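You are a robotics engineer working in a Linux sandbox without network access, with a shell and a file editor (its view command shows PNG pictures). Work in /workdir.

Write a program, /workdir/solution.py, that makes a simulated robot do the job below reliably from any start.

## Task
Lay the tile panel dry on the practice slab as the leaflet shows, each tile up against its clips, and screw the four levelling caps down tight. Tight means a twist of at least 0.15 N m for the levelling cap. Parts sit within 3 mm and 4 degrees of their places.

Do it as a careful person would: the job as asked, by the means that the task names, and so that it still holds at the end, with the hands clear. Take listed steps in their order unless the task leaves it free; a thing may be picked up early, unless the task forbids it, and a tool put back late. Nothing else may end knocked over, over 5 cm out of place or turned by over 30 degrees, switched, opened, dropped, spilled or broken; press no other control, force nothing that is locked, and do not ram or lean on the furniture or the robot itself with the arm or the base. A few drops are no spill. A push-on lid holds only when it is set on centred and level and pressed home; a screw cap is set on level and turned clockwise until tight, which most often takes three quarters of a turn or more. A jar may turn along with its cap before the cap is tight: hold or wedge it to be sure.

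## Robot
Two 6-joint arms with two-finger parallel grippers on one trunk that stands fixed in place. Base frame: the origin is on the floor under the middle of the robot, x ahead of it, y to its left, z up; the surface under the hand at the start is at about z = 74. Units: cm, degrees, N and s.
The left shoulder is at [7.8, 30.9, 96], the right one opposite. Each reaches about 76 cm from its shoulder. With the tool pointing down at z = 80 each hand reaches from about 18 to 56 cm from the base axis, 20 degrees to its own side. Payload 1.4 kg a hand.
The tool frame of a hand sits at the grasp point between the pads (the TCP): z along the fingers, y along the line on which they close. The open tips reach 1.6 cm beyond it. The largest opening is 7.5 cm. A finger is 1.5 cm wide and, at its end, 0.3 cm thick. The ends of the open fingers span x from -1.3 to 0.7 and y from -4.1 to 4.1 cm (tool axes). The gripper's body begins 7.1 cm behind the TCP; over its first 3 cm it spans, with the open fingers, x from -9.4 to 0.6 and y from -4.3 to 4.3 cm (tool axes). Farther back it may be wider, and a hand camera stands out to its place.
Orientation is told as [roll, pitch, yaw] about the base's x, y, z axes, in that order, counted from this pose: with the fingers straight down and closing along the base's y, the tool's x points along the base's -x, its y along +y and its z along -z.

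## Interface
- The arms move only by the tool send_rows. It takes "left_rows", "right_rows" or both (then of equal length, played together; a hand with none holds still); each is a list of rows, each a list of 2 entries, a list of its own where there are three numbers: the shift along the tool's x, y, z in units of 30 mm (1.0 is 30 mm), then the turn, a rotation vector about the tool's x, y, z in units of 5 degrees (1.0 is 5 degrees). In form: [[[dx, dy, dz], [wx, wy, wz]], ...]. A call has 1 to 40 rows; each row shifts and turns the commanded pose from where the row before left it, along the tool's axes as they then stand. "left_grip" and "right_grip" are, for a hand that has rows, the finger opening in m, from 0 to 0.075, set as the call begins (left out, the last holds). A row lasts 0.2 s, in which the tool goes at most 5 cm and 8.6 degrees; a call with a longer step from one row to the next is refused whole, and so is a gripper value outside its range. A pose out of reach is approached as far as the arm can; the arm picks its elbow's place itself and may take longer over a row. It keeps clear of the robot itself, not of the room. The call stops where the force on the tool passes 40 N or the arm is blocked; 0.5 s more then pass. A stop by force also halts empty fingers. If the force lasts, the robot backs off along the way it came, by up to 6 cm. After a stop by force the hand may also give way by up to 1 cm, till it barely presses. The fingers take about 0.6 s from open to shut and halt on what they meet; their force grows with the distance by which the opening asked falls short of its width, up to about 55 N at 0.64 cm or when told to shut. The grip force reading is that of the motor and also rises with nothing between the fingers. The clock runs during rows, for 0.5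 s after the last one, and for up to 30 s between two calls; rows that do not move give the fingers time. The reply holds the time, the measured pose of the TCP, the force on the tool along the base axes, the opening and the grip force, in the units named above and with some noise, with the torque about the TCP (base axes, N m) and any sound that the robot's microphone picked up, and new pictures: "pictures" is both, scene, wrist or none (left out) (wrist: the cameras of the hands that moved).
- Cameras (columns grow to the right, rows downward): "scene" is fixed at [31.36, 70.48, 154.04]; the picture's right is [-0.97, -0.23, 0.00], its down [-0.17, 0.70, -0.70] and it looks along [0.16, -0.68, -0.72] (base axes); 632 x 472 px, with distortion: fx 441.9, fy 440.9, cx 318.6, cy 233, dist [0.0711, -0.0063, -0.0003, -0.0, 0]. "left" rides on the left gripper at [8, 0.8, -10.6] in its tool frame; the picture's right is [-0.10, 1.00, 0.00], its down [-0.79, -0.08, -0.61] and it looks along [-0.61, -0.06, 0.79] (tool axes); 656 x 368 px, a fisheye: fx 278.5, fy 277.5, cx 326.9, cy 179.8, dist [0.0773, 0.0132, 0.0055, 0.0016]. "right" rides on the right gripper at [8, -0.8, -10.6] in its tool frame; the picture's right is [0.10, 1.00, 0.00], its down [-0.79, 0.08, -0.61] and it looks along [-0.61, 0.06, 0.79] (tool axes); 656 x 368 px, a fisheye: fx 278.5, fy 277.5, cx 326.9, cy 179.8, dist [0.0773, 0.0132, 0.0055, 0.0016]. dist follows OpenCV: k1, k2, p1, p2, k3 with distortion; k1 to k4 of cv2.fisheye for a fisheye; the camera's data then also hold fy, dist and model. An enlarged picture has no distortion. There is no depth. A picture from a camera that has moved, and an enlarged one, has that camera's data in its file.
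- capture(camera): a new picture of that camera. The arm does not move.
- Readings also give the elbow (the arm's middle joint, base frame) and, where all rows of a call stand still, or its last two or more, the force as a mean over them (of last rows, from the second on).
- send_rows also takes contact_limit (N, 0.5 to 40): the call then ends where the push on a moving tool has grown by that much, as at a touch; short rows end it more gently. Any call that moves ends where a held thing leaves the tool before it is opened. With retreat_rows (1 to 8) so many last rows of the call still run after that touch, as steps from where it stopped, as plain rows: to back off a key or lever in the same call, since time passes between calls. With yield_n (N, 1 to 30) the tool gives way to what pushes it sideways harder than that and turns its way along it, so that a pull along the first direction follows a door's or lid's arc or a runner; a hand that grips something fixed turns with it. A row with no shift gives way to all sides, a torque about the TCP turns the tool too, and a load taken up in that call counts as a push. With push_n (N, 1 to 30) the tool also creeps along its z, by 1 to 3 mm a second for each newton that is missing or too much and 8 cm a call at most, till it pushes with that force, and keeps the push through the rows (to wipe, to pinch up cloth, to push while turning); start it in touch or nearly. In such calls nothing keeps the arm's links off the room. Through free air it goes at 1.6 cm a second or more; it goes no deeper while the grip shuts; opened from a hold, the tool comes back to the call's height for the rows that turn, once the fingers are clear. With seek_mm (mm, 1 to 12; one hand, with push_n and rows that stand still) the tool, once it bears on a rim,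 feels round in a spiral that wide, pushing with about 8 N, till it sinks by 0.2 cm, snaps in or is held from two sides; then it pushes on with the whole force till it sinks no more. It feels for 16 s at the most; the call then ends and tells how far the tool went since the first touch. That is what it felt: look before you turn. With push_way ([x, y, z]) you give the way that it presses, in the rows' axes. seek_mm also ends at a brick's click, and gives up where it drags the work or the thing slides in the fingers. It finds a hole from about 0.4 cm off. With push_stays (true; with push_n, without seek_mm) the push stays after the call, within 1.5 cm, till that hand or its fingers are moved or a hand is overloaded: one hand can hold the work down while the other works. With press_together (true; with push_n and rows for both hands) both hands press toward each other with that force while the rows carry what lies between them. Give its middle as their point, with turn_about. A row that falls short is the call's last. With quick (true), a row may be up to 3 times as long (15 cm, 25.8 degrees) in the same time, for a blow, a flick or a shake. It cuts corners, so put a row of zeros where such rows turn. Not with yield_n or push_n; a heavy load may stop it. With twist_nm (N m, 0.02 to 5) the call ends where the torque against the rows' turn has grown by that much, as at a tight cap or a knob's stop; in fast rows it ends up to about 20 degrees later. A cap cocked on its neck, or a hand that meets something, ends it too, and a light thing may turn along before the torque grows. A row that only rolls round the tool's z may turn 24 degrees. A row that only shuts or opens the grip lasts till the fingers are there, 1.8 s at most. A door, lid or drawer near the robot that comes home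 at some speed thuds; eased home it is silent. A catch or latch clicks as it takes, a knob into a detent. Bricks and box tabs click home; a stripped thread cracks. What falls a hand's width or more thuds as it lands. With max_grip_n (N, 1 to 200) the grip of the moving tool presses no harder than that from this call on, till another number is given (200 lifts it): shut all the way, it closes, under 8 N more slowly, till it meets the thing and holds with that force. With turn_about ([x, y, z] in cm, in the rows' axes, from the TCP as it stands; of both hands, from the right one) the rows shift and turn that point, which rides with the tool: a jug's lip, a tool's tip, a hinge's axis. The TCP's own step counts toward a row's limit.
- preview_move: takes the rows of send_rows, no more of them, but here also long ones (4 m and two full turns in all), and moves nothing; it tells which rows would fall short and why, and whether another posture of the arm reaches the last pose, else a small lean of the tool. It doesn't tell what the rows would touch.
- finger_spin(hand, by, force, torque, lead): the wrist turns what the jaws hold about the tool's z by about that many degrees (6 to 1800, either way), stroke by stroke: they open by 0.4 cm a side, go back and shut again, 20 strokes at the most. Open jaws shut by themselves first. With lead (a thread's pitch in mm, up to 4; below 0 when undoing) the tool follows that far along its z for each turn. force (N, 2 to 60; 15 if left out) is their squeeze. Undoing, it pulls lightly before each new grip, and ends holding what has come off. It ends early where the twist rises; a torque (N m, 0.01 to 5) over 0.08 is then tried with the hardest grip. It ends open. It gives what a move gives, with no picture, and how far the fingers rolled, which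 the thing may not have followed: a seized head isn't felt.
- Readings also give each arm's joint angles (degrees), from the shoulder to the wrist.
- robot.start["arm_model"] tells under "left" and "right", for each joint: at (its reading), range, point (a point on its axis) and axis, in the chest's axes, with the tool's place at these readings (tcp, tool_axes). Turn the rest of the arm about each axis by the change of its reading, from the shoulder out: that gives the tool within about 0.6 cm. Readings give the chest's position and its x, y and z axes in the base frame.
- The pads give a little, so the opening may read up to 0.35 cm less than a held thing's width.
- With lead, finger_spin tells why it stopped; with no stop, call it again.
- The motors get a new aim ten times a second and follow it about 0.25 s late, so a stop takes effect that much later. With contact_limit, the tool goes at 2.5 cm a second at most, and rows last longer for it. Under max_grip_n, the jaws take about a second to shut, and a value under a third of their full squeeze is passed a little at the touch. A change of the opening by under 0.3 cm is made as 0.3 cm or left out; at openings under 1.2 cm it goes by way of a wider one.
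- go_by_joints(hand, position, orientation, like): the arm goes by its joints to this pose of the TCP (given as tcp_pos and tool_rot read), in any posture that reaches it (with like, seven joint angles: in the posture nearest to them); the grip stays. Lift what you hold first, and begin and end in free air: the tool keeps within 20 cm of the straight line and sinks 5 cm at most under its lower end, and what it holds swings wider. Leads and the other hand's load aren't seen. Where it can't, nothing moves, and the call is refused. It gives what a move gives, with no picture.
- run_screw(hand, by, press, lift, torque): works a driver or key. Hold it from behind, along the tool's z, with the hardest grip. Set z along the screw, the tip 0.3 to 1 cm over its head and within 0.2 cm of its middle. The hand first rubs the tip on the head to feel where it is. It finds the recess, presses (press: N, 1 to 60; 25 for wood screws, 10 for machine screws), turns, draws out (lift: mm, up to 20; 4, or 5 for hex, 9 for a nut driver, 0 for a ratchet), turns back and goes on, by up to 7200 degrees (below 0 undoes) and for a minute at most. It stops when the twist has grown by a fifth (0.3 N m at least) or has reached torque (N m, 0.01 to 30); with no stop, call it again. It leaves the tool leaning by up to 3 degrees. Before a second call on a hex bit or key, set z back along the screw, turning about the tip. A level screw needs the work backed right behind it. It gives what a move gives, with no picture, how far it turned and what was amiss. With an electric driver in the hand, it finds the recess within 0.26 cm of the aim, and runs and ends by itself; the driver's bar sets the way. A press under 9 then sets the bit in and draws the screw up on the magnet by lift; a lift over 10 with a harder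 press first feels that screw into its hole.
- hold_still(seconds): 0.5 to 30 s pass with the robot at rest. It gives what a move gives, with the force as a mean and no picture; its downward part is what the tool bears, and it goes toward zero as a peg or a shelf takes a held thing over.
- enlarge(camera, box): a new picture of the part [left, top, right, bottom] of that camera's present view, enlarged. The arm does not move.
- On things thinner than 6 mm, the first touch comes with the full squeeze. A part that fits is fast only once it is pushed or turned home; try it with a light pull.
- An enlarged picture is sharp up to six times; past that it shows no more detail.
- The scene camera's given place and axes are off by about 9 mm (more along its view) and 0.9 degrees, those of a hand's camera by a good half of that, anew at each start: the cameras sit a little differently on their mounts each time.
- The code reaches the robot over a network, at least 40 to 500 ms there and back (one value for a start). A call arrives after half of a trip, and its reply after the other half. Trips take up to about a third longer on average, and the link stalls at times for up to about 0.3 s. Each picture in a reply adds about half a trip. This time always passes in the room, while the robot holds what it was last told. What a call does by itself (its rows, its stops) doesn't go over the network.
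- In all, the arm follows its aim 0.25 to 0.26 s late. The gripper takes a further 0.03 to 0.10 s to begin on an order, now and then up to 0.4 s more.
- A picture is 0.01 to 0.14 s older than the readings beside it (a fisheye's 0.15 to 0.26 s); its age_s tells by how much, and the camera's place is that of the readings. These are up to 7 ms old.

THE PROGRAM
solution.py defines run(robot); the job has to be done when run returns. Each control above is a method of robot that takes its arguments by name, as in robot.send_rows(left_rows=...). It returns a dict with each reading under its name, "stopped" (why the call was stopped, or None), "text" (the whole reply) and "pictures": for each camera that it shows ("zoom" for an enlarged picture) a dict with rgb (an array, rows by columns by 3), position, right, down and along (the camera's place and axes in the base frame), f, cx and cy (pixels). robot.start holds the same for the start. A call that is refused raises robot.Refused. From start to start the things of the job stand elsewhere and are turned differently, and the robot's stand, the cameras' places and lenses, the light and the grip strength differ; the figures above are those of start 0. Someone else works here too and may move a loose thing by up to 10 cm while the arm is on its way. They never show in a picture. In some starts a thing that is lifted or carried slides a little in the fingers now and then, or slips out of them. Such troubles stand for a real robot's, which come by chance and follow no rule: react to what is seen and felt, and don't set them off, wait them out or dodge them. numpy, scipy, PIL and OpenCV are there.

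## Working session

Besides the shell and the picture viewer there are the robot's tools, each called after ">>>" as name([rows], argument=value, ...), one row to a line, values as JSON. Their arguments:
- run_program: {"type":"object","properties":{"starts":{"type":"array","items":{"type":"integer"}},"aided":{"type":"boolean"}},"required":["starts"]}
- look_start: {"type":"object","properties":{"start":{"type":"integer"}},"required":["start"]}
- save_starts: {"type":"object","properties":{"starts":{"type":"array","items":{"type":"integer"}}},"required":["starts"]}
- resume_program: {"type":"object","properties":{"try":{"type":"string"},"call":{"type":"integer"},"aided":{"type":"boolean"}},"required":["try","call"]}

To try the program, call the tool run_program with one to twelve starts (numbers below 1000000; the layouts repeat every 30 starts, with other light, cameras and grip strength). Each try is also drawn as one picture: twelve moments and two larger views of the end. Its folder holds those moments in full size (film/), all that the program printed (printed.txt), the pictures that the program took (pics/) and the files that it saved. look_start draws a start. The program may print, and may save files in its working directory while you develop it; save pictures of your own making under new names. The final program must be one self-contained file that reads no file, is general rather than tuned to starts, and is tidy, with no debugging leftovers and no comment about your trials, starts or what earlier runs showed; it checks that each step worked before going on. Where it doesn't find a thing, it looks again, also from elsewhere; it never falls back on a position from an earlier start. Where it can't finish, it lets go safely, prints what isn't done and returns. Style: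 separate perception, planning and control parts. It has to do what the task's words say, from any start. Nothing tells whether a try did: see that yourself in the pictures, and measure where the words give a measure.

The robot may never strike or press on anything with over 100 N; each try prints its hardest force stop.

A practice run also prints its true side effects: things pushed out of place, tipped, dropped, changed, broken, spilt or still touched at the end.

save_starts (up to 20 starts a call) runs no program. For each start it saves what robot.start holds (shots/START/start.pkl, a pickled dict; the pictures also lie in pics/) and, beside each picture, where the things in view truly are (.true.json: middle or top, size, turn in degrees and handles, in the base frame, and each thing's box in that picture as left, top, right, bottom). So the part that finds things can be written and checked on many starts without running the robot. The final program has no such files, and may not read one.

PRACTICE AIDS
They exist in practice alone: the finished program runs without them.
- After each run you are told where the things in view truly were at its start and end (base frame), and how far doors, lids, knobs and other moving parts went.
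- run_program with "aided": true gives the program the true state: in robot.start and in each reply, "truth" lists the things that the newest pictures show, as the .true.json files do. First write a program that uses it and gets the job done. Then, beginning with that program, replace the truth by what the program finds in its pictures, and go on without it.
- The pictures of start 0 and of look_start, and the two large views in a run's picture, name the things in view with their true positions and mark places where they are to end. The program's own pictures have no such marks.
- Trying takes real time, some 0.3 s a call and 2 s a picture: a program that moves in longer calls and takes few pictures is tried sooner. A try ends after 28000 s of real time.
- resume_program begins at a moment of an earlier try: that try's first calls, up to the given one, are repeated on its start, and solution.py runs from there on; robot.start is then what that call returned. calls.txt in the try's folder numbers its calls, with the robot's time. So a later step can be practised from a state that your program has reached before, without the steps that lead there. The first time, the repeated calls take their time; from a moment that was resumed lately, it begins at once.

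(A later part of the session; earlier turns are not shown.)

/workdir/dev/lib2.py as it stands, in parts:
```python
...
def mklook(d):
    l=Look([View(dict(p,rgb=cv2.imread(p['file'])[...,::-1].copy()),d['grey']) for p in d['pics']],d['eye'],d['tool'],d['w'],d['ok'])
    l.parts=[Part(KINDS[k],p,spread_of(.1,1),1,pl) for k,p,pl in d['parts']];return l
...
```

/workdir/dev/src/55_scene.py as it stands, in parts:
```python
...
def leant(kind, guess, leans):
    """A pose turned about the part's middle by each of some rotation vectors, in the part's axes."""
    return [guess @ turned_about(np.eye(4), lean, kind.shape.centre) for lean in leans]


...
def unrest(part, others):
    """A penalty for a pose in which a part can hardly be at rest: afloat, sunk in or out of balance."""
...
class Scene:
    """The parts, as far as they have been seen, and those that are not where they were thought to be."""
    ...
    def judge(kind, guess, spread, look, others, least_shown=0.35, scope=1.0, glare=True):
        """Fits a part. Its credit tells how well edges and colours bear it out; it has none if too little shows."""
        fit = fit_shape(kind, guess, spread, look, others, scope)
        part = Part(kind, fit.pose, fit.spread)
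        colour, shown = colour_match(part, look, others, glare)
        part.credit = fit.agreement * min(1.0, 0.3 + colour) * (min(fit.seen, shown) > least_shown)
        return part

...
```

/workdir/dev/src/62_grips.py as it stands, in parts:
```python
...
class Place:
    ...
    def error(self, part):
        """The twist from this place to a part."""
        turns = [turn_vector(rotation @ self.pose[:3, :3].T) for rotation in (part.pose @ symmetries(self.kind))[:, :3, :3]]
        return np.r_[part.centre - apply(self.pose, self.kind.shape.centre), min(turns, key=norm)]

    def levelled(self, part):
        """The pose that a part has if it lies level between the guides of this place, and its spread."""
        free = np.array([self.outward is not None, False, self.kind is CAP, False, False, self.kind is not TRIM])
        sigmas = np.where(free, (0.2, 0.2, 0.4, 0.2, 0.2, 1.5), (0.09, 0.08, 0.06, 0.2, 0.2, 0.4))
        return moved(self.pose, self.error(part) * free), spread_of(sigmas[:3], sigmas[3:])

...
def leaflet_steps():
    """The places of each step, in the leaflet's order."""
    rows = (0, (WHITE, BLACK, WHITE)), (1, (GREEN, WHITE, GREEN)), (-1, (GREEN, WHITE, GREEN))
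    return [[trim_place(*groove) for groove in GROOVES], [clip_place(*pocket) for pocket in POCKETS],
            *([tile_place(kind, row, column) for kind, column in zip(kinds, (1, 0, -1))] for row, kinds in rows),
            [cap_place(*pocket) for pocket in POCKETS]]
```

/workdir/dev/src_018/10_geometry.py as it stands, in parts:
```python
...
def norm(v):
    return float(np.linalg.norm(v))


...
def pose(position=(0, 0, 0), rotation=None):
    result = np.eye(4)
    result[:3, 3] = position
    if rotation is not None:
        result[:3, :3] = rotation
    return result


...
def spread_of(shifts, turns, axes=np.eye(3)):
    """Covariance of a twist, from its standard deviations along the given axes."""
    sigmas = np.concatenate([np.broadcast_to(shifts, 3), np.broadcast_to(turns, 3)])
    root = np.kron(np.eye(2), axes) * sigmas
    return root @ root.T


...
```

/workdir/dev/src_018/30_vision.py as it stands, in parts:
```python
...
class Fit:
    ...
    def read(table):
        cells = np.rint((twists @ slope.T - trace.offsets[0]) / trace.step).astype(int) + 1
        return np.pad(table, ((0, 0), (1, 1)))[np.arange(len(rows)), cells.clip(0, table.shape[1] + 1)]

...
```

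```bash
cd /workdir/dev; cat > t68.py <<'E'
exec(open('/workdir/dev/t66.py').read().split("if __name__")[0])
# credits of the level and the best free hypothesis in each look of inspections of a sort
C=pickle.load(open(sys.argv[1],'rb'));PL=[p for st in leaflet_steps() for p in st];o=[]
for c in C:
    pl=PL[c['place']]
    if pl.kind.sort!=sys.argv[3] or c['true'] is None:continue
    for d in c['looks']:
        l=mklook(d);part=min((p for p in l.parts if p.kind is pl.kind),key=lambda p:norm(p.pose[:3,3]-pl.pose[:3,3]));oth=[p for p in l.parts if p is not part]
        a=Scene.judge(pl.kind,*pl.levelled(part),l,oth,.25)
        fr=[Scene.judge(pl.kind,g,sp,l,oth,.25) for g,sp in [(part.pose,spread_of(.25,2.5))]+[(x,spread_of(.5,5)) for x in leant(pl.kind,part.pose,[(r,0,0) for r in (0,45,-45,90)])]]
        b=max(fr,key=lambda p:p.credit)
        o.append((c['run'],d['n'],c['true'][2],c['looks'][0]['n']-c['true'][0],a.credit,pl.error(a),b.credit,pl.error(b),unrest(b,oth)))
pickle.dump(o,open(sys.argv[2],'wb'))
E
export OMP_NUM_THREADS=1 OPENBLAS_NUM_THREADS=1; python3 t68.py /tmp/ins_a.pkl /tmp/h_a.pkl trim & python3 t68.py /tmp/ins_b.pkl /tmp/h_b.pkl trim; wait; python3 - <<'E'
import pickle,numpy as np
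np.set_printoptions(precision=2,suppress=True,linewidth=190)
R=pickle.load(open('/tmp/h_a.pkl','rb'))+pickle.load(open('/tmp/h_b.pkl','rb'))
G=[r for r in R if r[2]%180<2];B=[r for r in R if r[2]%180>10 and r[3]<=0]
print(len(G),np.percentile([r[4] for r in G],[2,5,10,25,50,75]))
for r in G:
    if r[4]<.65 or r[6]-r[8]>r[4]+.1:print('G',r[0],r[1],'%.2f'%r[4],r[5][:4],'%.2f'%r[6],r[7][:4],'%.2f'%r[8])
for r in B[::2]:print('B',r[0],r[1],r[2],'%.2f'%r[4],r[5][:4],'%.2f'%r[6],r[7][:4],'%.2f'%r[8])
E
```

```text
235 [0.67 0.78 0.85 0.9  0.96 0.99]
G 018_start65 104 0.65 [ 0.06  0.09  0.03 -0.02] 0.97 [ 0.04  0.07  0.03 -3.22] 0.00
G 018_start65 881 0.72 [ 0.07 -0.03  0.03  0.01] 0.97 [  0.12   0.12   0.08 -89.19] 0.04
G 018_start69 97 0.87 [ 0.06  0.02  0.02 -0.  ] 1.00 [-0.02  0.02 -0.04  0.  ] 0.01
G 018_start75 91 0.86 [ 0.05 -0.02  0.03  0.  ] 1.00 [-0.02 -0.01 -0.1  -0.03] 0.02
G 018_start82 868 0.86 [ 0.09 -0.    0.02  0.01] 0.99 [ 0.04 -0.03  0.11  1.9 ] 0.00
G 018_start89 92 0.64 [ 0.07 -0.    0.03  0.01] 0.82 [  0.04  -0.07  -0.04 -43.81] 0.15
G 018_start89 438 0.64 [0.07 0.01 0.04 0.01] 1.00 [0.07 0.03 0.05 3.45] 0.00
G 017_start32 1112 0.88 [0.02 0.   0.03 0.  ] 0.99 [-0.08 -0.05  0.12  0.1 ] 0.00
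G 017_start34 112 0.64 [ 0.06  0.09  0.03 -0.02] 0.98 [ 0.05  0.07  0.04 -4.03] 0.00
G 017_start34 857 0.85 [ 0.09 -0.    0.02  0.01] 0.97 [ 0.04 -0.03  0.11  2.09] 0.00
G 017_start36 89 0.82 [-0.01  0.04 -0.    0.  ] 0.99 [ 0.33 -0.03 -0.27 -1.96] 0.02
G 017_start37 900 0.87 [0.07 0.01 0.05 0.01] 1.00 [ 0.02 -0.01  0.13  2.41] 0.00
G 017_start37 903 0.81 [ 0.04 -0.03  0.02  0.  ] 0.99 [ 0.34 -0.02  0.25  1.51] 0.01
G 017_start48 1206 0.89 [ 0.06  0.06  0.05 -0.02] 1.00 [ 0.2   0.03 -0.1  -1.23] 0.00
G 017_start49 74 0.78 [0.08 0.03 0.03 0.01] 1.00 [0.09 0.03 0.05 3.57] 0.00
G 017_start49 888 0.75 [ 0.08 -0.04  0.02  0.01] 0.97 [  0.09   0.13   0.1  -89.57] 0.04
G 017_start49 933 0.86 [0.07 0.02 0.03 0.01] 1.00 [0.07 0.04 0.06 3.24] 0.00
G 017_start49 975 0.77 [ 0.08 -0.04  0.02  0.01] 0.94 [0.25 0.   0.2  1.7 ] 0.01
G 017_start50 106 0.64 [ 0.06  0.09  0.04 -0.02] 1.00 [ 0.05  0.07  0.05 -4.33] 0.00
G 017_start55 124 0.86 [ 0.06  0.07  0.03 -0.03] 0.98 [ 0.04  0.06  0.04 -2.49] 0.00
G 017_start55 899 0.87 [ 0.05 -0.06  0.06  0.03] 0.99 [ 0.18 -0.07  0.13  1.23] 0.00
B 018_start69 1003 109 0.58 [ 0.02 -0.28 -0.02  0.01] 0.80 [ 0.03 -0.09  0.05 85.01] 0.04
B 018_start69 1009 109 0.61 [ 0.01 -0.22 -0.01  0.01] 0.99 [ 0.01 -0.06  0.09 72.96] 0.04
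B 018_start69 1043 109 0.45 [-0.04 -0.03 -0.01  0.  ] 0.93 [-0.13 -0.19  0.1  72.54] 0.04
B 018_start69 1049 109 0.61 [ 0.01 -0.28 -0.03  0.01] 0.93 [-0.02 -0.08  0.07 72.63] 0.04
B 018_start69 1055 109 0.62 [ 0.01 -0.22 -0.    0.01] 0.98 [ 0.   -0.09  0.13 71.51] 0.04
B 018_start69 1062 109 0.38 [-0.02  0.05 -0.01 -0.01] 0.93 [-0.07 -0.19  0.08 71.16] 0.04
B 017_start37 951 64 0.82 [0.05 0.33 0.06 0.01] 0.98 [  0.04   0.22   0.04 -60.84] 0.14
B 017_start37 957 64 0.54 [ 0.02  0.16 -0.05 -0.02] 1.00 [  0.04   0.24   0.07 -63.08] 0.14
B 017_start37 963 64 0.81 [0.03 0.05 0.01 0.03] 0.91 [  0.25   0.22  -0.33 -64.24] 0.24
B 017_start37 969 64 0.77 [0.05 0.33 0.05 0.01] 0.93 [  0.02   0.24   0.05 -64.33] 0.14
B 017_start37 976 64 0.76 [ 0.03  0.38 -0.04 -0.02] 1.00 [  0.03   0.23   0.06 -64.49] 0.14
B 017_start37 991 64 0.80 [0.01 0.05 0.02 0.02] 0.97 [ -0.02   0.24   0.15 -64.23] 0.14
B 017_start37 997 64 0.77 [0.04 0.33 0.05 0.01] 0.95 [  0.02   0.24   0.06 -64.44] 0.14
B 017_start37 1004 64 0.52 [ 0.01  0.16 -0.05 -0.02] 0.99 [  0.02   0.23   0.06 -64.69] 0.14
B 017_start37 1010 64 0.80 [0.03 0.05 0.02 0.02] 0.98 [ -0.02   0.24   0.14 -64.3 ] 0.14
B 017_start37 1016 64 0.76 [0.04 0.33 0.05 0.01] 0.93 [  0.02   0.24   0.06 -64.52] 0.14
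B 017_start37 1022 64 0.55 [ 0.02  0.16 -0.05 -0.02] 1.00 [  0.02   0.23   0.06 -64.67] 0.14
B 017_start37 1044 64 0.80 [0.03 0.05 0.03 0.02] 0.94 [ -0.03   0.24   0.16 -64.27] 0.14
B 017_start37 1050 64 0.76 [0.07 0.35 0.05 0.01] 0.93 [  0.05   0.26   0.05 -64.4 ] 0.14
B 017_start37 1056 64 0.78 [ 0.03  0.39 -0.05 -0.02] 1.00 [  0.03   0.23   0.05 -64.69] 0.14
B 017_start37 1062 64 0.79 [0.04 0.05 0.02 0.03] 0.83 [  0.26   0.23  -0.13 -64.12] 0.15
B 017_start37 1069 64 0.77 [0.04 0.33 0.05 0.01] 0.96 [  0.02   0.24   0.06 -64.43] 0.14
B 017_start37 1075 64 0.56 [ 0.02  0.16 -0.05 -0.02] 1.00 [  0.03   0.24   0.06 -64.66] 0.14
B 017_start37 1097 64 0.79 [0.01 0.05 0.01 0.03] 0.97 [ -0.01   0.24   0.13 -64.32] 0.14
B 017_start37 1103 64 0.75 [0.05 0.33 0.05 0.01] 0.91 [  0.03   0.24   0.06 -64.44] 0.14
B 017_start37 1109 64 0.56 [ 0.02  0.16 -0.05 -0.02] 0.97 [  0.02   0.23   0.06 -64.66] 0.14
B 017_start37 1115 64 0.80 [0.03 0.05 0.02 0.02] 0.90 [  0.25   0.22  -0.35 -64.11] 0.24
B 017_start37 1121 64 0.76 [0.04 0.33 0.05 0.01] 0.95 [  0.02   0.24   0.05 -64.61] 0.14
B 017_start37 1128 64 0.54 [ 0.01  0.16 -0.05 -0.02] 1.00 [  0.02   0.23   0.06 -64.69] 0.14
B 017_start59 846 22 0.85 [ 0.12 -0.38 -0.03  0.08] 0.87 [ 0.65 -0.36 -0.6   0.52] 0.10
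B 017_start59 971 18 0.59 [ 0.06  0.03  0.02 -0.  ] 0.99 [-0.04 -0.09  0.16 23.93] 0.15
B 017_start59 977 18 0.87 [ 0.01  0.21  0.   -0.01] 0.95 [ 0.01  0.22 -0.61 -0.61] 0.11
B 017_start59 983 18 0.85 [ 0.14 -0.33 -0.02  0.07] 0.97 [ 0.15 -0.16 -0.14 18.19] 0.09
B 017_start59 989 18 0.56 [ 0.08  0.03  0.01 -0.  ] 0.97 [-0.05 -0.06  0.16 24.88] 0.15
B 017_start59 995 18 0.81 [ 0.02  0.19 -0.   -0.01] 0.98 [ 0.02 -0.05  0.15 21.85] 0.14
B 017_start59 1002 18 0.82 [ 0.13 -0.33 -0.02  0.08] 0.97 [ 0.14 -0.16 -0.13 18.41] 0.09
B 017_start59 1008 18 0.64 [ 0.03  0.05  0.03 -0.  ] 1.00 [-0.   -0.07  0.13 22.49] 0.14
B 017_start59 1014 18 0.83 [ 0.01  0.2   0.   -0.01] 0.98 [ 0.02 -0.04  0.12 21.58] 0.14
B 017_start59 1020 18 0.85 [ 0.12 -0.33 -0.01  0.09] 0.92 [  0.13  -0.04   0.05 -69.95] 0.15
B 017_start59 1026 18 0.61 [0.02 0.05 0.03 0.  ] 1.00 [-0.03 -0.07  0.11 21.4 ] 0.15
B 017_start59 1033 18 0.83 [ 0.02  0.2   0.   -0.01] 0.98 [ 0.02 -0.03  0.11 21.26] 0.14
B 017_start59 1039 18 0.84 [ 0.14 -0.33 -0.02  0.08] 0.94 [  0.15  -0.04  -0.02 -69.83] 0.17
B 017_start59 1045 18 0.59 [ 0.05  0.04  0.03 -0.  ] 1.00 [-0.   -0.08  0.13 21.91] 0.14
B 017_start59 1051 18 0.80 [ 0.02  0.19 -0.   -0.01] 0.98 [ 0.02 -0.04  0.11 21.22] 0.14
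B 017_start59 1057 18 0.80 [ 0.12 -0.33 -0.02  0.08] 0.95 [ 0.13 -0.15 -0.04 20.52] 0.16
B 017_start59 1064 18 0.59 [ 0.06  0.04  0.02 -0.  ] 0.99 [-0.01 -0.07  0.13 21.89] 0.14
B 017_start59 1070 18 0.82 [ 0.01  0.18  0.   -0.01] 0.98 [ 0.02 -0.04  0.12 21.11] 0.14
B 017_start59 1076 18 0.84 [ 0.13 -0.33 -0.02  0.08] 0.97 [ 0.14 -0.15 -0.05 20.28] 0.06
B 017_start59 1082 18 0.54 [ 0.04  0.05  0.04 -0.  ] 0.97 [-0.01 -0.07  0.12 21.83] 0.14
B 017_start59 1088 18 0.82 [ 0.02  0.19  0.   -0.01] 0.98 [ 0.02 -0.04  0.11 21.13] 0.14
B 017_start59 1095 18 0.86 [ 0.13 -0.33 -0.02  0.08] 0.95 [ 0.14 -0.16 -0.05 18.91] 0.06
```

```bash
cd /workdir/dev; python3 - <<'E'
import pickle,numpy as np
np.set_printoptions(precision=2,suppress=True,linewidth=190)
R=pickle.load(open('/tmp/h_a.pkl','rb'))+pickle.load(open('/tmp/h_b.pkl','rb'))
for r in R:
    if r[2]%180<2 and (r[0]=='018_start75' or abs(r[5][1])>.12):print('G',r[0],r[1],'%.2f'%r[4],r[5][:4],'%.2f'%r[6],r[7][:4],'%.2f'%r[8])
E
sed -i 's/a=Scene.judge(pl.kind,\*pl.levelled(part),l,oth,.25)/a=Scene.judge(pl.kind,*pl.levelled(part),l,oth,.25,.3)/' t68.py
export OMP_NUM_THREADS=1 OPENBLAS_NUM_THREADS=1; python3 t68.py /tmp/ins_a.pkl /tmp/h_a.pkl trim & python3 t68.py /tmp/ins_b.pkl /tmp/h_b.pkl trim; wait; python3 - <<'E'
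import pickle,numpy as np
np.set_printoptions(precision=2,suppress=True,linewidth=190)
R=pickle.load(open('/tmp/h_a.pkl','rb'))+pickle.load(open('/tmp/h_b.pkl','rb'))
G=[r for r in R if r[2]%180<2];B=[r for r in R if r[2]%180>10 and r[3]<=0]
print(len(G),np.percentile([r[4] for r in G],[2,5,10,25,50,75]))
for r in G:
    if r[4]<.7 or r[0]=='018_start75' or abs(r[5][1])>.12:print('G',r[0],r[1],'%.2f'%r[4],r[5][:4],'%.2f'%r[6],r[7][:4],'%.2f'%r[8])
for r in B[:12]+B[14:24]+B[-8:]:print('B',r[0],r[1],r[2],'%.2f'%r[4],r[5][:4],'%.2f'%r[6],r[7][:4],'%.2f'%r[8])
E
```

```text
G 018_start75 91 0.86 [ 0.05 -0.02  0.03  0.  ] 1.00 [-0.02 -0.01 -0.1  -0.03] 0.02
G 018_start75 95 0.95 [0.07 0.04 0.04 0.01] 0.90 [-0.31 -0.38 -0.87  1.  ] 0.16
G 018_start75 122 0.97 [-0.03  0.02 -0.01  0.01] 0.87 [-0.11  0.03 -0.29 -0.06] 0.11
G 018_start75 126 0.99 [-0.08  0.14  0.06 -0.04] 1.00 [-0.09  0.15  0.06 -2.84] 0.00
G 018_start75 720 0.87 [0.08 0.05 0.02 0.01] 0.78 [  0.1   -0.48  -0.03 -45.15] 0.15
G 018_start75 723 1.00 [ 0.05 -0.01  0.02  0.  ] 1.00 [ 0.13 -0.01  0.04 -0.49] 0.00
G 018_start75 726 0.99 [0.08 0.04 0.05 0.01] 1.00 [  0.07  -0.3   -0.27 -16.31] 0.08
G 018_start75 764 0.93 [-0.1   0.12  0.05 -0.02] 0.91 [-0.09  0.13  0.09 -1.28] 0.00
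G 018_start75 767 0.94 [-0.04  0.01  0.01 -0.02] 0.93 [-0.05  0.01  0.02 -0.88] 0.00
G 018_start75 772 0.86 [ 0.08  0.03 -0.    0.02] 0.79 [  0.09  -0.16   0.05 -18.14] 0.04
G 018_start75 775 0.98 [ 0.05 -0.02  0.02  0.  ] 0.88 [  0.15  -0.18   0.03 -19.67] 0.06
G 018_start75 778 0.98 [0.07 0.03 0.06 0.01] 1.00 [  0.07  -0.26  -0.14 -19.74] 0.06
G 018_start75 781 0.85 [ 0.08  0.03 -0.    0.02] 0.79 [  0.09  -0.57  -0.02 -65.04] 0.15
G 018_start75 784 1.00 [ 0.05 -0.01  0.02  0.  ] 0.88 [  0.13  -0.17  -0.   -18.69] 0.05
G 018_start75 787 0.96 [0.08 0.03 0.06 0.01] 1.00 [  0.07  -0.27  -0.18 -19.15] 0.06
G 018_start75 796 0.87 [ 0.08  0.02 -0.01  0.02] 0.80 [  0.09  -0.17   0.05 -18.1 ] 0.04
G 018_start75 799 1.00 [ 0.05 -0.01  0.02  0.  ] 0.87 [  0.09  -0.17   0.01 -18.88] 0.05
G 018_start75 803 0.88 [0.08 0.02 0.05 0.01] 1.00 [  0.07  -0.27  -0.17 -19.17] 0.06
G 018_start75 1052 0.90 [-0.11  0.11  0.04  0.02] 1.00 [-0.12  0.22  0.19 89.4 ] 0.04
G 018_start75 1055 0.92 [-0.04 -0.02  0.06  0.07] 0.98 [ 0.25 -0.   -0.21  2.9 ] 0.02
235 [0.67 0.78 0.85 0.9  0.96 0.99]
G 018_start65 73 0.67 [0.08 0.01 0.02 0.01] 0.78 [ 0.7  -0.44 -0.96  1.55] 0.16
G 018_start65 104 0.65 [ 0.06  0.09  0.03 -0.02] 0.97 [ 0.04  0.07  0.03 -3.22] 0.00
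G 018_start75 91 0.78 [ 0.05 -0.02  0.03  0.  ] 1.00 [-0.02 -0.01 -0.1  -0.03] 0.02
G 018_start75 95 0.93 [0.07 0.04 0.04 0.01] 0.90 [-0.31 -0.38 -0.87  1.  ] 0.16
G 018_start75 122 0.99 [-0.03  0.02 -0.01  0.01] 0.87 [-0.11  0.03 -0.29 -0.06] 0.11
G 018_start75 126 0.99 [-0.08  0.14  0.06 -0.04] 1.00 [-0.09  0.15  0.06 -2.84] 0.00
G 018_start75 720 0.87 [0.08 0.05 0.02 0.01] 0.78 [  0.1   -0.48  -0.03 -45.15] 0.15
G 018_start75 723 1.00 [ 0.05 -0.01  0.02  0.  ] 1.00 [ 0.13 -0.01  0.04 -0.49] 0.00
G 018_start75 726 0.99 [0.08 0.04 0.05 0.01] 1.00 [  0.07  -0.3   -0.27 -16.31] 0.08
G 018_start75 764 0.93 [-0.1   0.12  0.05 -0.02] 0.91 [-0.09  0.13  0.09 -1.28] 0.00
G 018_start75 767 0.94 [-0.04  0.01  0.01 -0.02] 0.93 [-0.05  0.01  0.02 -0.88] 0.00
G 018_start75 772 0.86 [0.08 0.03 0.   0.02] 0.79 [  0.09  -0.16   0.05 -18.14] 0.04
G 018_start75 775 0.98 [ 0.05 -0.02  0.02  0.  ] 0.88 [  0.15  -0.18   0.03 -19.67] 0.06
G 018_start75 778 0.98 [0.07 0.03 0.06 0.01] 1.00 [  0.07  -0.26  -0.14 -19.74] 0.06
G 018_start75 781 0.85 [ 0.08  0.03 -0.    0.02] 0.79 [  0.09  -0.57  -0.02 -65.04] 0.15
G 018_start75 784 1.00 [ 0.05 -0.01  0.02  0.  ] 0.88 [  0.13  -0.17  -0.   -18.69] 0.05
G 018_start75 787 0.96 [0.08 0.03 0.06 0.01] 1.00 [  0.07  -0.27  -0.18 -19.15] 0.06
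G 018_start75 796 0.87 [ 0.08  0.02 -0.01  0.02] 0.80 [  0.09  -0.17   0.05 -18.1 ] 0.04
G 018_start75 799 1.00 [ 0.05 -0.01  0.02  0.  ] 0.87 [  0.09  -0.17   0.01 -18.88] 0.05
G 018_start75 803 0.88 [0.08 0.02 0.05 0.01] 1.00 [  0.07  -0.27  -0.17 -19.17] 0.06
G 018_start75 1052 0.90 [-0.11  0.11  0.04  0.02] 1.00 [-0.12  0.22  0.19 89.4 ] 0.04
G 018_start75 1055 0.92 [-0.04 -0.02  0.06  0.07] 0.98 [ 0.25 -0.   -0.21  2.9 ] 0.02
G 018_start89 92 0.64 [ 0.07 -0.    0.03  0.01] 0.82 [  0.04  -0.07  -0.04 -43.81] 0.15
G 018_start89 438 0.64 [0.07 0.01 0.04 0.01] 1.00 [0.07 0.03 0.05 3.45] 0.00
G 017_start34 112 0.64 [ 0.06  0.09  0.03 -0.02] 0.98 [ 0.05  0.07  0.04 -4.03] 0.00
G 017_start50 106 0.64 [ 0.06  0.09  0.04 -0.02] 1.00 [ 0.05  0.07  0.05 -4.33] 0.00
B 018_start69 1003 109 0.40 [ 0.01  0.01  0.01 -0.  ] 0.80 [ 0.03 -0.09  0.05 85.01] 0.04
B 018_start69 1006 109 0.33 [-0.03  0.01 -0.   -0.  ] 0.95 [-0.2  -0.19  0.11 71.07] 0.04
B 018_start69 1009 109 0.49 [ 0.01 -0.01  0.02  0.  ] 0.99 [ 0.01 -0.06  0.09 72.96] 0.04
B 018_start69 1040 109 0.39 [ 0.02  0.    0.02 -0.  ] 0.91 [-0.04 -0.08  0.05 74.54] 0.04
B 018_start69 1043 109 0.50 [-0.03 -0.03 -0.01  0.  ] 0.93 [-0.13 -0.19  0.1  72.54] 0.04
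B 018_start69 1046 109 0.48 [ 0.01 -0.    0.02 -0.  ] 0.95 [ 0.01 -0.06  0.09 71.77] 0.04
B 018_start69 1049 109 0.41 [ 0.01  0.01  0.01 -0.  ] 0.93 [-0.02 -0.08  0.07 72.63] 0.04
B 018_start69 1052 109 0.43 [-0.04  0.01 -0.01 -0.  ] 0.92 [-0.11 -0.19  0.08 71.45] 0.04
B 018_start69 1055 109 0.47 [-0.    0.01  0.01 -0.  ] 0.98 [ 0.   -0.09  0.13 71.51] 0.04
B 018_start69 1059 109 0.42 [ 0.02  0.01  0.01 -0.  ] 0.96 [ 0.01 -0.08  0.05 72.11] 0.04
B 018_start69 1062 109 0.38 [-0.02  0.05 -0.01 -0.01] 0.93 [-0.07 -0.19  0.08 71.16] 0.04
B 018_start69 1065 109 0.46 [ 0.01  0.01  0.01 -0.  ] 0.96 [ 0.   -0.08  0.12 71.6 ] 0.04
B 017_start37 957 64 0.54 [ 0.02  0.16 -0.05 -0.02] 1.00 [  0.04   0.24   0.07 -63.08] 0.14
B 017_start37 960 64 0.77 [0.04 0.33 0.05 0.01] 0.95 [  0.03   0.24   0.06 -63.8 ] 0.14
B 017_start37 963 64 0.82 [0.02 0.05 0.01 0.03] 0.91 [  0.25   0.22  -0.33 -64.24] 0.24
B 017_start37 966 64 0.54 [ 0.02  0.16 -0.05 -0.02] 1.00 [  0.03   0.23   0.06 -64.31] 0.14
B 017_start37 969 64 0.77 [0.05 0.33 0.05 0.01] 0.93 [  0.02   0.24   0.05 -64.33] 0.14
B 017_start37 973 64 0.80 [0.01 0.05 0.02 0.03] 0.92 [ -0.02   0.24   0.15 -64.22] 0.14
B 017_start37 976 64 0.56 [ 0.02  0.16 -0.05 -0.02] 1.00 [  0.03   0.23   0.06 -64.49] 0.14
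B 017_start37 988 64 0.77 [0.04 0.33 0.06 0.01] 0.96 [  0.02   0.26   0.08 -64.47] 0.14
B 017_start37 991 64 0.80 [0.01 0.05 0.02 0.02] 0.97 [ -0.02   0.24   0.15 -64.23] 0.14
B 017_start37 994 64 0.54 [ 0.02  0.16 -0.05 -0.02] 1.00 [  0.03   0.24   0.07 -64.51] 0.14
B 017_start59 1076 18 0.40 [ 0.04 -0.25  0.01  0.  ] 0.97 [ 0.14 -0.15 -0.05 20.28] 0.06
B 017_start59 1079 18 0.80 [ 0.02  0.19  0.   -0.01] 0.98 [ 0.02 -0.04  0.11 21.15] 0.14
B 017_start59 1082 18 0.54 [ 0.04  0.05  0.04 -0.  ] 0.97 [-0.01 -0.07  0.12 21.83] 0.14
B 017_start59 1085 18 0.40 [ 0.16 -0.19 -0.01  0.01] 0.95 [ 0.14 -0.15 -0.06 20.49] 0.17
B 017_start59 1088 18 0.82 [ 0.02  0.19  0.   -0.01] 0.98 [ 0.02 -0.04  0.11 21.13] 0.14
B 017_start59 1091 18 0.51 [ 0.04  0.04  0.03 -0.  ] 0.99 [-0.06 -0.09  0.12 19.86] 0.05
B 017_start59 1095 18 0.20 [ 0.16  0.03  0.01 -0.  ] 0.95 [ 0.14 -0.16 -0.05 18.91] 0.06
B 017_start59 1098 18 0.83 [ 0.01  0.2   0.   -0.01] 0.98 [ 0.02 -0.04  0.12 21.81] 0.14
```

```bash
cd /workdir/dev; ls; wc -l src/*; cat mk.sh; cat ed.py
```

```text
an1.py
an2.py
an3.py
an4.py
an5.py
an6.py
an7.py
ba.py
base0.py
cal.pkl
cal2.pkl
cal3.pkl
ds.py
ds2.py
dump.py
e_a.py
ed.py
eng0.py
exp
fing.pkl
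kin0.py
lib.py
lib2.py
lin.pkl
mk.sh
mkcal.py
mock.py
montage.py
p1.py
p2.py
p3.py
p4.py
rec.py
src
src_017
src_018
src_bak_1227a
src_bak_1227b
t1.py
t10.py
t11.py
t12.py
t13.py
t14.py
t15.py
t16.py
t17.py
t18.py
t19.py
t2.py
t20.py
t21.py
t22.py
t23.py
t3.py
t30.py
t31.py
t32.py
t33.py
t34.py
t35.py
t4.py
t40.py
t41.py
t42.py
t43.py
t44.py
t45.py
t46.py
t47.py
t48.py
t49.py
t5.py
t50.py
t51.py
t52.py
t53.py
t54.py
t55.py
t56.py
t57.py
t58.py
t59.py
t6.py
t60.py
t61.py
t62.py
t63.py
t64.py
t65.py
t66.py
t67.py
t68.py
t7.py
t8.py
t9.py
t_cal.py
t_cal2.py
t_kin.py
t_slab.py
tp.py
tr.py
tri.py
truth.py
tx.py
view
vw.py
    13 src/00_head.py
   204 src/10_geometry.py
   149 src/20_things.py
   280 src/30_vision.py
   145 src/40_arm_model.py
   138 src/50_search.py
   311 src/55_scene.py
   125 src/60_room.py
   219 src/62_grips.py
   207 src/64_routes.py
    92 src/66_pushes.py
   275 src/70_arm.py
   133 src/80_skills.py
   277 src/82_hands.py
   231 src/90_job.py
  2799 total
#!/bin/bash
# mk.sh [experiment.py] : builds solution.py with recorder; "final" builds the clean one
cd /workdir/dev
if [ "$1" = final ]; then cat src/*.py | grep -v '# DEV$' > ../solution.py
else cat src/*.py $1 rec.py > ../solution.py; fi
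python3 -m py_compile ../solution.py && wc -l ../solution.py
def sub(f,a,b,c=1):
    f='/workdir/dev/src/'+f+('' if f.endswith('.py') else '.py');s=open(f).read();assert a in s,(f,a);open(f,'w').write(s.replace(a,b,c))
def between(f,a,b,new):
    f='/workdir/dev/src/'+f+('' if f.endswith('.py') else '.py');s=open(f).read();i=s.index(a);j=s.index(b,i+1) if b else len(s);open(f,'w').write(s[:i]+new+s[j:])
```

```bash
cd /workdir/dev; cat src/00_head* src/10_geometry* src/20_things*
```

```text
"""Lays a dry tile panel on the practice slab and screws its levelling caps tight."""

import contextlib
import functools
import itertools
import math
from dataclasses import dataclass

import cv2
import numpy as np
from scipy import linalg, ndimage
from scipy.spatial import ConvexHull
from scipy.spatial.transform import Rotation


# =============================================================================
# Geometry: poses are 4 x 4 matrices, lengths are in cm, angles in degrees
# =============================================================================

X_AXIS, Y_AXIS, UP = np.eye(3)
FINGERS_DOWN = np.diag([-1.0, 1.0, -1.0])


def unit(v):
    v = np.asarray(v, float)
    return v / np.maximum(np.linalg.norm(v, axis=-1, keepdims=True), 1e-12)


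def norm(v):
    return float(np.linalg.norm(v))


def columns(rows):
    return tuple(np.array(column) for column in zip(*rows))


def lowest_at(values):
    """The index of the least value of an array."""
    return np.unravel_index(values.argmin(), values.shape)


def turn(vector):
    """Rotation matrix of a rotation vector."""
    return cv2.Rodrigues(np.radians(np.asarray(vector, float)))[0]


def turn_vector(rotation):
    return np.degrees(Rotation.from_matrix(rotation).as_rotvec())


def turn_between(a, b):
    """The shortest rotation vector that takes direction a to direction b."""
    axis = np.cross(a, b)
    return unit(axis) * math.degrees(math.atan2(norm(axis), np.dot(a, b)))


def pose(position=(0, 0, 0), rotation=None):
    result = np.eye(4)
    result[:3, 3] = position
    if rotation is not None:
        result[:3, :3] = rotation
    return result


def flat_pose(position, yaw=0.0):
    return pose(position, turn(UP * yaw))


def inverse(p):
    return pose(-p[:3, :3].T @ p[:3, 3], p[:3, :3].T)


def apply(p, points):
    return np.asarray(points, float) @ p[:3, :3].T + p[:3, 3]


def shifted(poses, shift):
    result = np.array(poses)
    result[..., :3, 3] += shift
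    return result


def turned_about(p, vector, centre):
    rotation = turn(vector)
    return pose(centre + rotation @ (p[:3, 3] - centre), rotation @ p[:3, :3])


def moved(p, twist):
    """The pose shifted by twist[:3] and turned about its origin by twist[3:], in outer axes."""
    return pose(p[:3, 3] + twist[:3], turn(twist[3:]) @ p[:3, :3])


def twist_between(a, b):
    """The twist that moves pose a to pose b."""
    return np.concatenate([b[:3, 3] - a[:3, 3], turn_vector(b[:3, :3] @ a[:3, :3].T)])


def yaw_of(p):
    return math.degrees(math.atan2(p[1, 0], p[0, 0]))


def lean_of(p):
    return math.degrees(math.acos(min(1.0, max(-1.0, p[2, 2]))))


def wrap(angle, period=360.0):
    return (angle + period / 2) % period - period / 2


def tool_rotation(yaw, tilt=0.0, roll=0.0):
    """Fingers down, tilted forward about their closing line, rolled sideways, then yawed."""
    return turn(UP * yaw) @ turn(X_AXIS * roll) @ turn(Y_AXIS * -tilt) @ FINGERS_DOWN


def spread_of(shifts, turns, axes=np.eye(3)):
    """Covariance of a twist, from its standard deviations along the given axes."""
    sigmas = np.concatenate([np.broadcast_to(shifts, 3), np.broadcast_to(turns, 3)])
    root = np.kron(np.eye(2), axes) * sigmas
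    return root @ root.T


def spread_at(spread, lever):
    """A twist's spread, told for a point that lies at a lever's end."""
    carry = np.eye(6)
    carry[:3, 3:] = np.radians(np.cross(np.eye(3), lever).T)
    return carry @ spread @ carry.T


def derivative(function, x, step=1e-3):
    """Jacobian, as twists, of a function that gives a pose."""
    at_x = function(x)
    return np.stack([twist_between(at_x, function(x + step * e)) for e in np.eye(len(x))], 1) / step


class Solid:
    """A convex solid: its corners, its face planes and the edges between its faces."""

    def __init__(self, corners):
        self.corners = np.asarray(corners, float)
        hull = ConvexHull(self.corners)
        self.planes = np.unique(hull.equations.round(6), axis=0)
        self.triangles = list(zip(self.corners[hull.simplices], hull.equations[:, :3]))
        self.edges = []
        for i, neighbours in enumerate(hull.neighbors):
            for k, j in enumerate(neighbours):
                one, other = hull.equations[i, :3], hull.equations[j, :3]
                if i < j and one @ other < 0.9995:
                    a, b = self.corners[np.delete(hull.simplices[i], k)]
                    self.edges.append((a, b, one, other))

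    def crossed(self, start, ends, margin=0.0):
        """Which straight stretches from one start pass through the solid, grown by the margin."""
        at_start = self.planes[:, :3] @ start + self.planes[:, 3] - margin
        change = (ends - start) @ self.planes[:, :3].T
        change[np.abs(change) < 1e-9] = 1e-9
        share = -at_start / change
        enter = np.where(change < 0, share, 0.0).max(axis=-1)
        leave = np.where(change > 0, share, 1.0).min(axis=-1)
        return np.maximum(enter, 0.0) < np.minimum(leave, 1.0)

    def distance(self, points):
        """How far points lie outside the solid, along its face normals."""
        return (points @ self.planes[:, :3].T + self.planes[:, 3]).max(axis=-1)


def oblong(half_x, half_y, z, centre=(0.0, 0.0)):
    return [(centre[0] + i * half_x, centre[1] + j * half_y, z)
            for i, j in ((-1, -1), (1, -1), (1, 1), (-1, 1))]


def block(half_x, half_y, low, high, centre=(0.0, 0.0)):
    return Solid(oblong(half_x, half_y, low, centre) + oblong(half_x, half_y, high, centre))


def ring(radius, z, count=24):
    angles = np.arange(count) * 2 * np.pi / count
    return [(radius * np.cos(a), radius * np.sin(a), z) for a in angles]


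class Shape:
    """A thing as convex solids, with points along the edges by which pictures show it.

    Each point has the direction of its edge and the normals of the two faces that meet there.
    Where lines are given, each by its ends and its outward direction, they stand for the edges.
    Marks are edges within the outline, such as the rim of a hole, each with the number of its solid.
    """

    def __init__(self, solids, spacing, lines=(), marks=(), most_points=100):
        self.solids = solids
        self.corners = np.concatenate([solid.corners for solid in solids])
        self.centre = (self.corners.min(axis=0) + self.corners.max(axis=0)) / 2
        self.radius = np.linalg.norm(self.corners - self.centre, axis=1).max()
        edges = ([(a, b, outward, outward, -1) for a, b, outward in lines]
                 or [edge + (i,) for i, solid in enumerate(solids) for edge in solid.edges])
        rows = []
        for marked, (a, b, one, other, owner) in [(False, edge) for edge in edges] + [(True, mark) for mark in marks]:
            count = min(max(1, round(norm(b - a) / spacing)), most_points)
            for share in (np.arange(count) + 0.5) / count:
                rows.append((a + share * (b - a), unit(b - a), one, other, owner, marked))
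        self.points, self.along, self.one, self.other, self.owner, self.marked = columns(rows)

    def skin(self):
        """Points strewn over the surface, and its normals there."""
        triangles, normals = columns(pair for solid in self.solids for pair in solid.triangles)
        areas = np.linalg.norm(np.cross(triangles[:, 1] - triangles[:, 0], triangles[:, 2] - triangles[:, 0]), axis=1)
        random = np.random.default_rng(0)
        chosen = random.choice(len(areas), 300, p=areas / areas.sum())
        points = np.einsum("ni,nij->nj", random.dirichlet((1, 1, 1), len(chosen)), triangles[chosen])
        outside = self.distance(points + 0.05 * normals[chosen]) > 0
        return points[outside], normals[chosen][outside]

    def distance(self, points):
        return np.min([solid.distance(points) for solid in self.solids], axis=0)

    def hides(self, eye, points, margin):
        return np.any([solid.crossed(eye, points, margin) for solid in self.solids], axis=0)


# =============================================================================
# The things of the job. The work frame lies on the middle of the slab's top, with x across the
# slab away from the robot and y along it. A part's frame lies in the middle of its underside.
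# =============================================================================

SLAB_HALF = (11.54, 17.555)
TABLE_Z, BOARD_Z = -2.2, -1.0
SLAB_Z_IN_BASE, BACK_OF_BENCH = 76.2, 15.5
ROW_PITCH, TILE_PITCH = 5.36, 10.36
POCKET_HALF, POCKET_DEPTH = (1.553, 1.849), 0.2
GROOVE_HALF, GROOVE_DEPTH, GROOVE_Y = (7.925, 0.534), 0.3, 15.996
POCKETS = [(i * ROW_PITCH / 2, j * TILE_PITCH / 2) for i in (1, -1) for j in (1, -1)]
GROOVES = [(0.0, GROOVE_Y), (0.0, -GROOVE_Y)]
TILE_THICKNESS, STRAP_TOP, CAP_HEIGHT = 1.0, 3.12, 3.4
THREAD_LENGTH, THREAD_PITCH = 1.25, 0.3


def over_slab(points, margin=0.0):
    return (np.abs(points[..., :2]) < np.add(SLAB_HALF, margin)).all(axis=-1)


def rim(centre, half, around_hollow):
    """The four lines round an oblong on the slab's top, each with the direction off that top."""
    corners = np.array(oblong(*half, 0.0, centre))
    sides = zip(corners, np.roll(corners, -1, axis=0))
    return [(a, b, unit(np.cross(UP, b - a)) * (1 if around_hollow else -1)) for a, b in sides]


def slab_shape():
    lines = rim((0.0, 0.0), SLAB_HALF, False)
    lines += [line for centre in POCKETS for line in rim(centre, POCKET_HALF, True)]
    lines += [line for centre in GROOVES for line in rim(centre, GROOVE_HALF, True)]
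    return Shape([block(*SLAB_HALF, TABLE_Z, 0.0)], 0.5, lines)


def clip_shape():
    strap = Solid(oblong(0.145, 0.73, 0.19) + oblong(0.145, 0.73, 2.86) + oblong(0.04, 0.52, STRAP_TOP))
    rib = Solid(oblong(1.31, 0.14, 0.19) + oblong(1.31, 0.14, 0.62) + oblong(1.31, 0.02, 0.8))
    return Shape([block(1.5, 1.8, 0.0, 0.17), strap, rib], 0.3)


def loop(corners, facing, outward, solid):
    """Marks round a face; the faces next to it look outward, or inward round a hole."""
    corners = np.array(corners)
    return [(a, b, facing, unit(unit(np.cross(b - a, UP)) * outward + facing * (outward < 0)), solid)
            for a, b in zip(corners, np.roll(corners, -1, axis=0))]


def cap_shape():
    flange = Solid(ring(1.88, 0.0) + ring(1.88, 0.49) + ring(1.31, 1.08))
    body = Solid(ring(1.32, 1.08) + ring(1.32, CAP_HEIGHT))
    marks = (loop(ring(0.77, CAP_HEIGHT, 12), UP, -1, 1) + loop(ring(0.8, 0.35, 12), -UP, -1, 0)
             + loop(ring(1.88, 0.49), UP, 1, 0))
    return Shape([flange, body], 0.4, marks=marks)


def tile_shape():
    solid = Solid(oblong(2.37, 4.87, 0.0) + oblong(2.5, 5.0, 0.13) + oblong(2.5, 5.0, 0.92) + oblong(2.42, 4.92, 1.0))
    return Shape([solid], 0.5, marks=loop(oblong(2.47, 4.97, 0.97), UP, 1, 0))


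def trim_shape():
    solid = Solid(oblong(7.765, 0.415, 0.0) + oblong(7.85, 0.5, 0.085) + oblong(7.85, 0.5, 1.25) + oblong(7.85, 0.45, 1.3))
    return Shape([solid], 0.17, most_points=32)


@dataclass(eq=False)
class Kind:
    """A kind of thing. Its colours are blobs in the space of log(r/g), log(b/g) and the log of
    the brightness, all against the slab's grey: each is a middle and three widths.
    growth tells by how many pixels its outline usually looks too wide."""
    name: str
    sort: str
    shape: Shape
    colours: list
    growth: float = 0.0

    def glare(self):
        """The blobs on the way from its colour to white, where a face mirrors a light."""
        middle = np.array(self.colours[0][0])
        widths = (0.045, 0.06, 0.2) + np.abs(middle) * (0.08, 0.08, 0.0)
        return [(middle + share * ((0.0, 0.0, 0.2) - middle), widths) for share in (0.25, 0.5, 0.75, 1.0)]


TILE_SHAPE = tile_shape()
SLAB = Kind("slab", "slab", slab_shape(), [((0, 0, -0.1), (0.12, 0.12, 0.45))])
WHITE = Kind("white tile", "tile", TILE_SHAPE, [((0.0, 0.015, 0.13), (0.04, 0.07, 0.15)),
                                                ((0.07, -0.1, -0.35), (0.035, 0.05, 0.2))])
GREEN = Kind("green tile", "tile", TILE_SHAPE, [((-0.33, -0.12, -0.7), (0.08, 0.06, 0.35)),
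                                                ((-0.16, -0.05, -0.25), (0.04, 0.04, 0.15))], -0.8)
BLACK = Kind("black tile", "tile", TILE_SHAPE, [((0.01, 0.01, -0.85), (0.035, 0.05, 0.25))], -0.35)
TRIM = Kind("edge trim", "trim", trim_shape(),
            [((0.2, -0.6, -0.35), (0.04, 0.07, 0.3)), ((0.38, -0.9, -0.8), (0.06, 0.15, 0.3))])
CLIP = Kind("levelling clip", "clip", clip_shape(), [((0.24, -1.55, -0.55), (0.06, 0.3, 0.4)),
                                                    ((0.1, -0.95, -0.15), (0.05, 0.15, 0.25))])
CAP = Kind("levelling cap", "cap", cap_shape(), [((1.1, -0.17, -0.95), (0.17, 0.13, 0.4)),
                                                ((1.0, -0.1, -1.9), (0.17, 0.13, 0.3))])
STOCK = {CLIP: 4, CAP: 4, GREEN: 4, WHITE: 4, BLACK: 1, TRIM: 2}


@dataclass(eq=False)
class Part:
    kind: Kind
    pose: np.ndarray
    spread: np.ndarray = None
    credit: float = 0.0
    placed: bool = False

    @property
    def centre(self):
        return apply(self.pose, self.kind.shape.centre)

    def distance(self, points):
        return self.kind.shape.distance(apply(inverse(self.pose), points))


# A finger in the tool frame, with y counted outward from its pad. Its sections, from the tip on,
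# are z, least x, greatest x and thickness; its outline is the one that the hand's camera sees.
FINGER_TIP = 1.46
FINGER_SECTIONS = [(FINGER_TIP, -0.6, 0.6, 0.28), (-1.4, -3.1, 0.6, 0.76), (-4.0, -6.0, 0.6, 1.9),
                   (-4.7, -9.4, 0.6, 2.2), (-6.6, -9.4, 0.6, 2.5)]
FINGER_OUTLINE = [(-3.98, 0.148, -2.53), (-1.86, 0.004, -0.15), (-0.557, 0.0, 1.297), (-0.228, 0.003, 1.336),
                  (0.488, 0.006, 1.342), (0.598, 0.234, 1.339), (0.567, 0.311, 1.155), (0.581, 0.759, -1.403),
                  (0.603, 1.46, -3.12)]
WIDEST_OPENING = 7.5


@functools.lru_cache(maxsize=64)
def hand_shape(opening):
    """The gripper with its fingers that far open, in the tool frame."""
    def corners(side, z, least, greatest, thickness):
        return [(x, side * (opening / 2 + y), z) for x in (least, greatest) for y in (0, thickness)]

    fingers = [Solid(corners(side, *a) + corners(side, *b))
               for side in (1, -1) for a, b in zip(FINGER_SECTIONS, FINGER_SECTIONS[1:])]
    return Shape(fingers + [block(5.1, 4.3, -10.1, -6.1, (-4.4, 0.0))], 0.4)


def open_fingers(opening):
    lines = []
    for side in (1, -1):
        points = (np.array(FINGER_OUTLINE) + Y_AXIS * opening / 2) * (1, side, 1)
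        outward = [-side * Y_AXIS] * 4 + [UP] + [side * Y_AXIS] * 3
        lines += zip(points, points[1:], outward)
    shape = Shape([block(2.0, opening / 2, -3.0, 1.4)], 0.15, lines)
    return Kind("fingers", "hand", shape, [((0, 0, -1.5), (0.2, 0.2, 0.5))])
```

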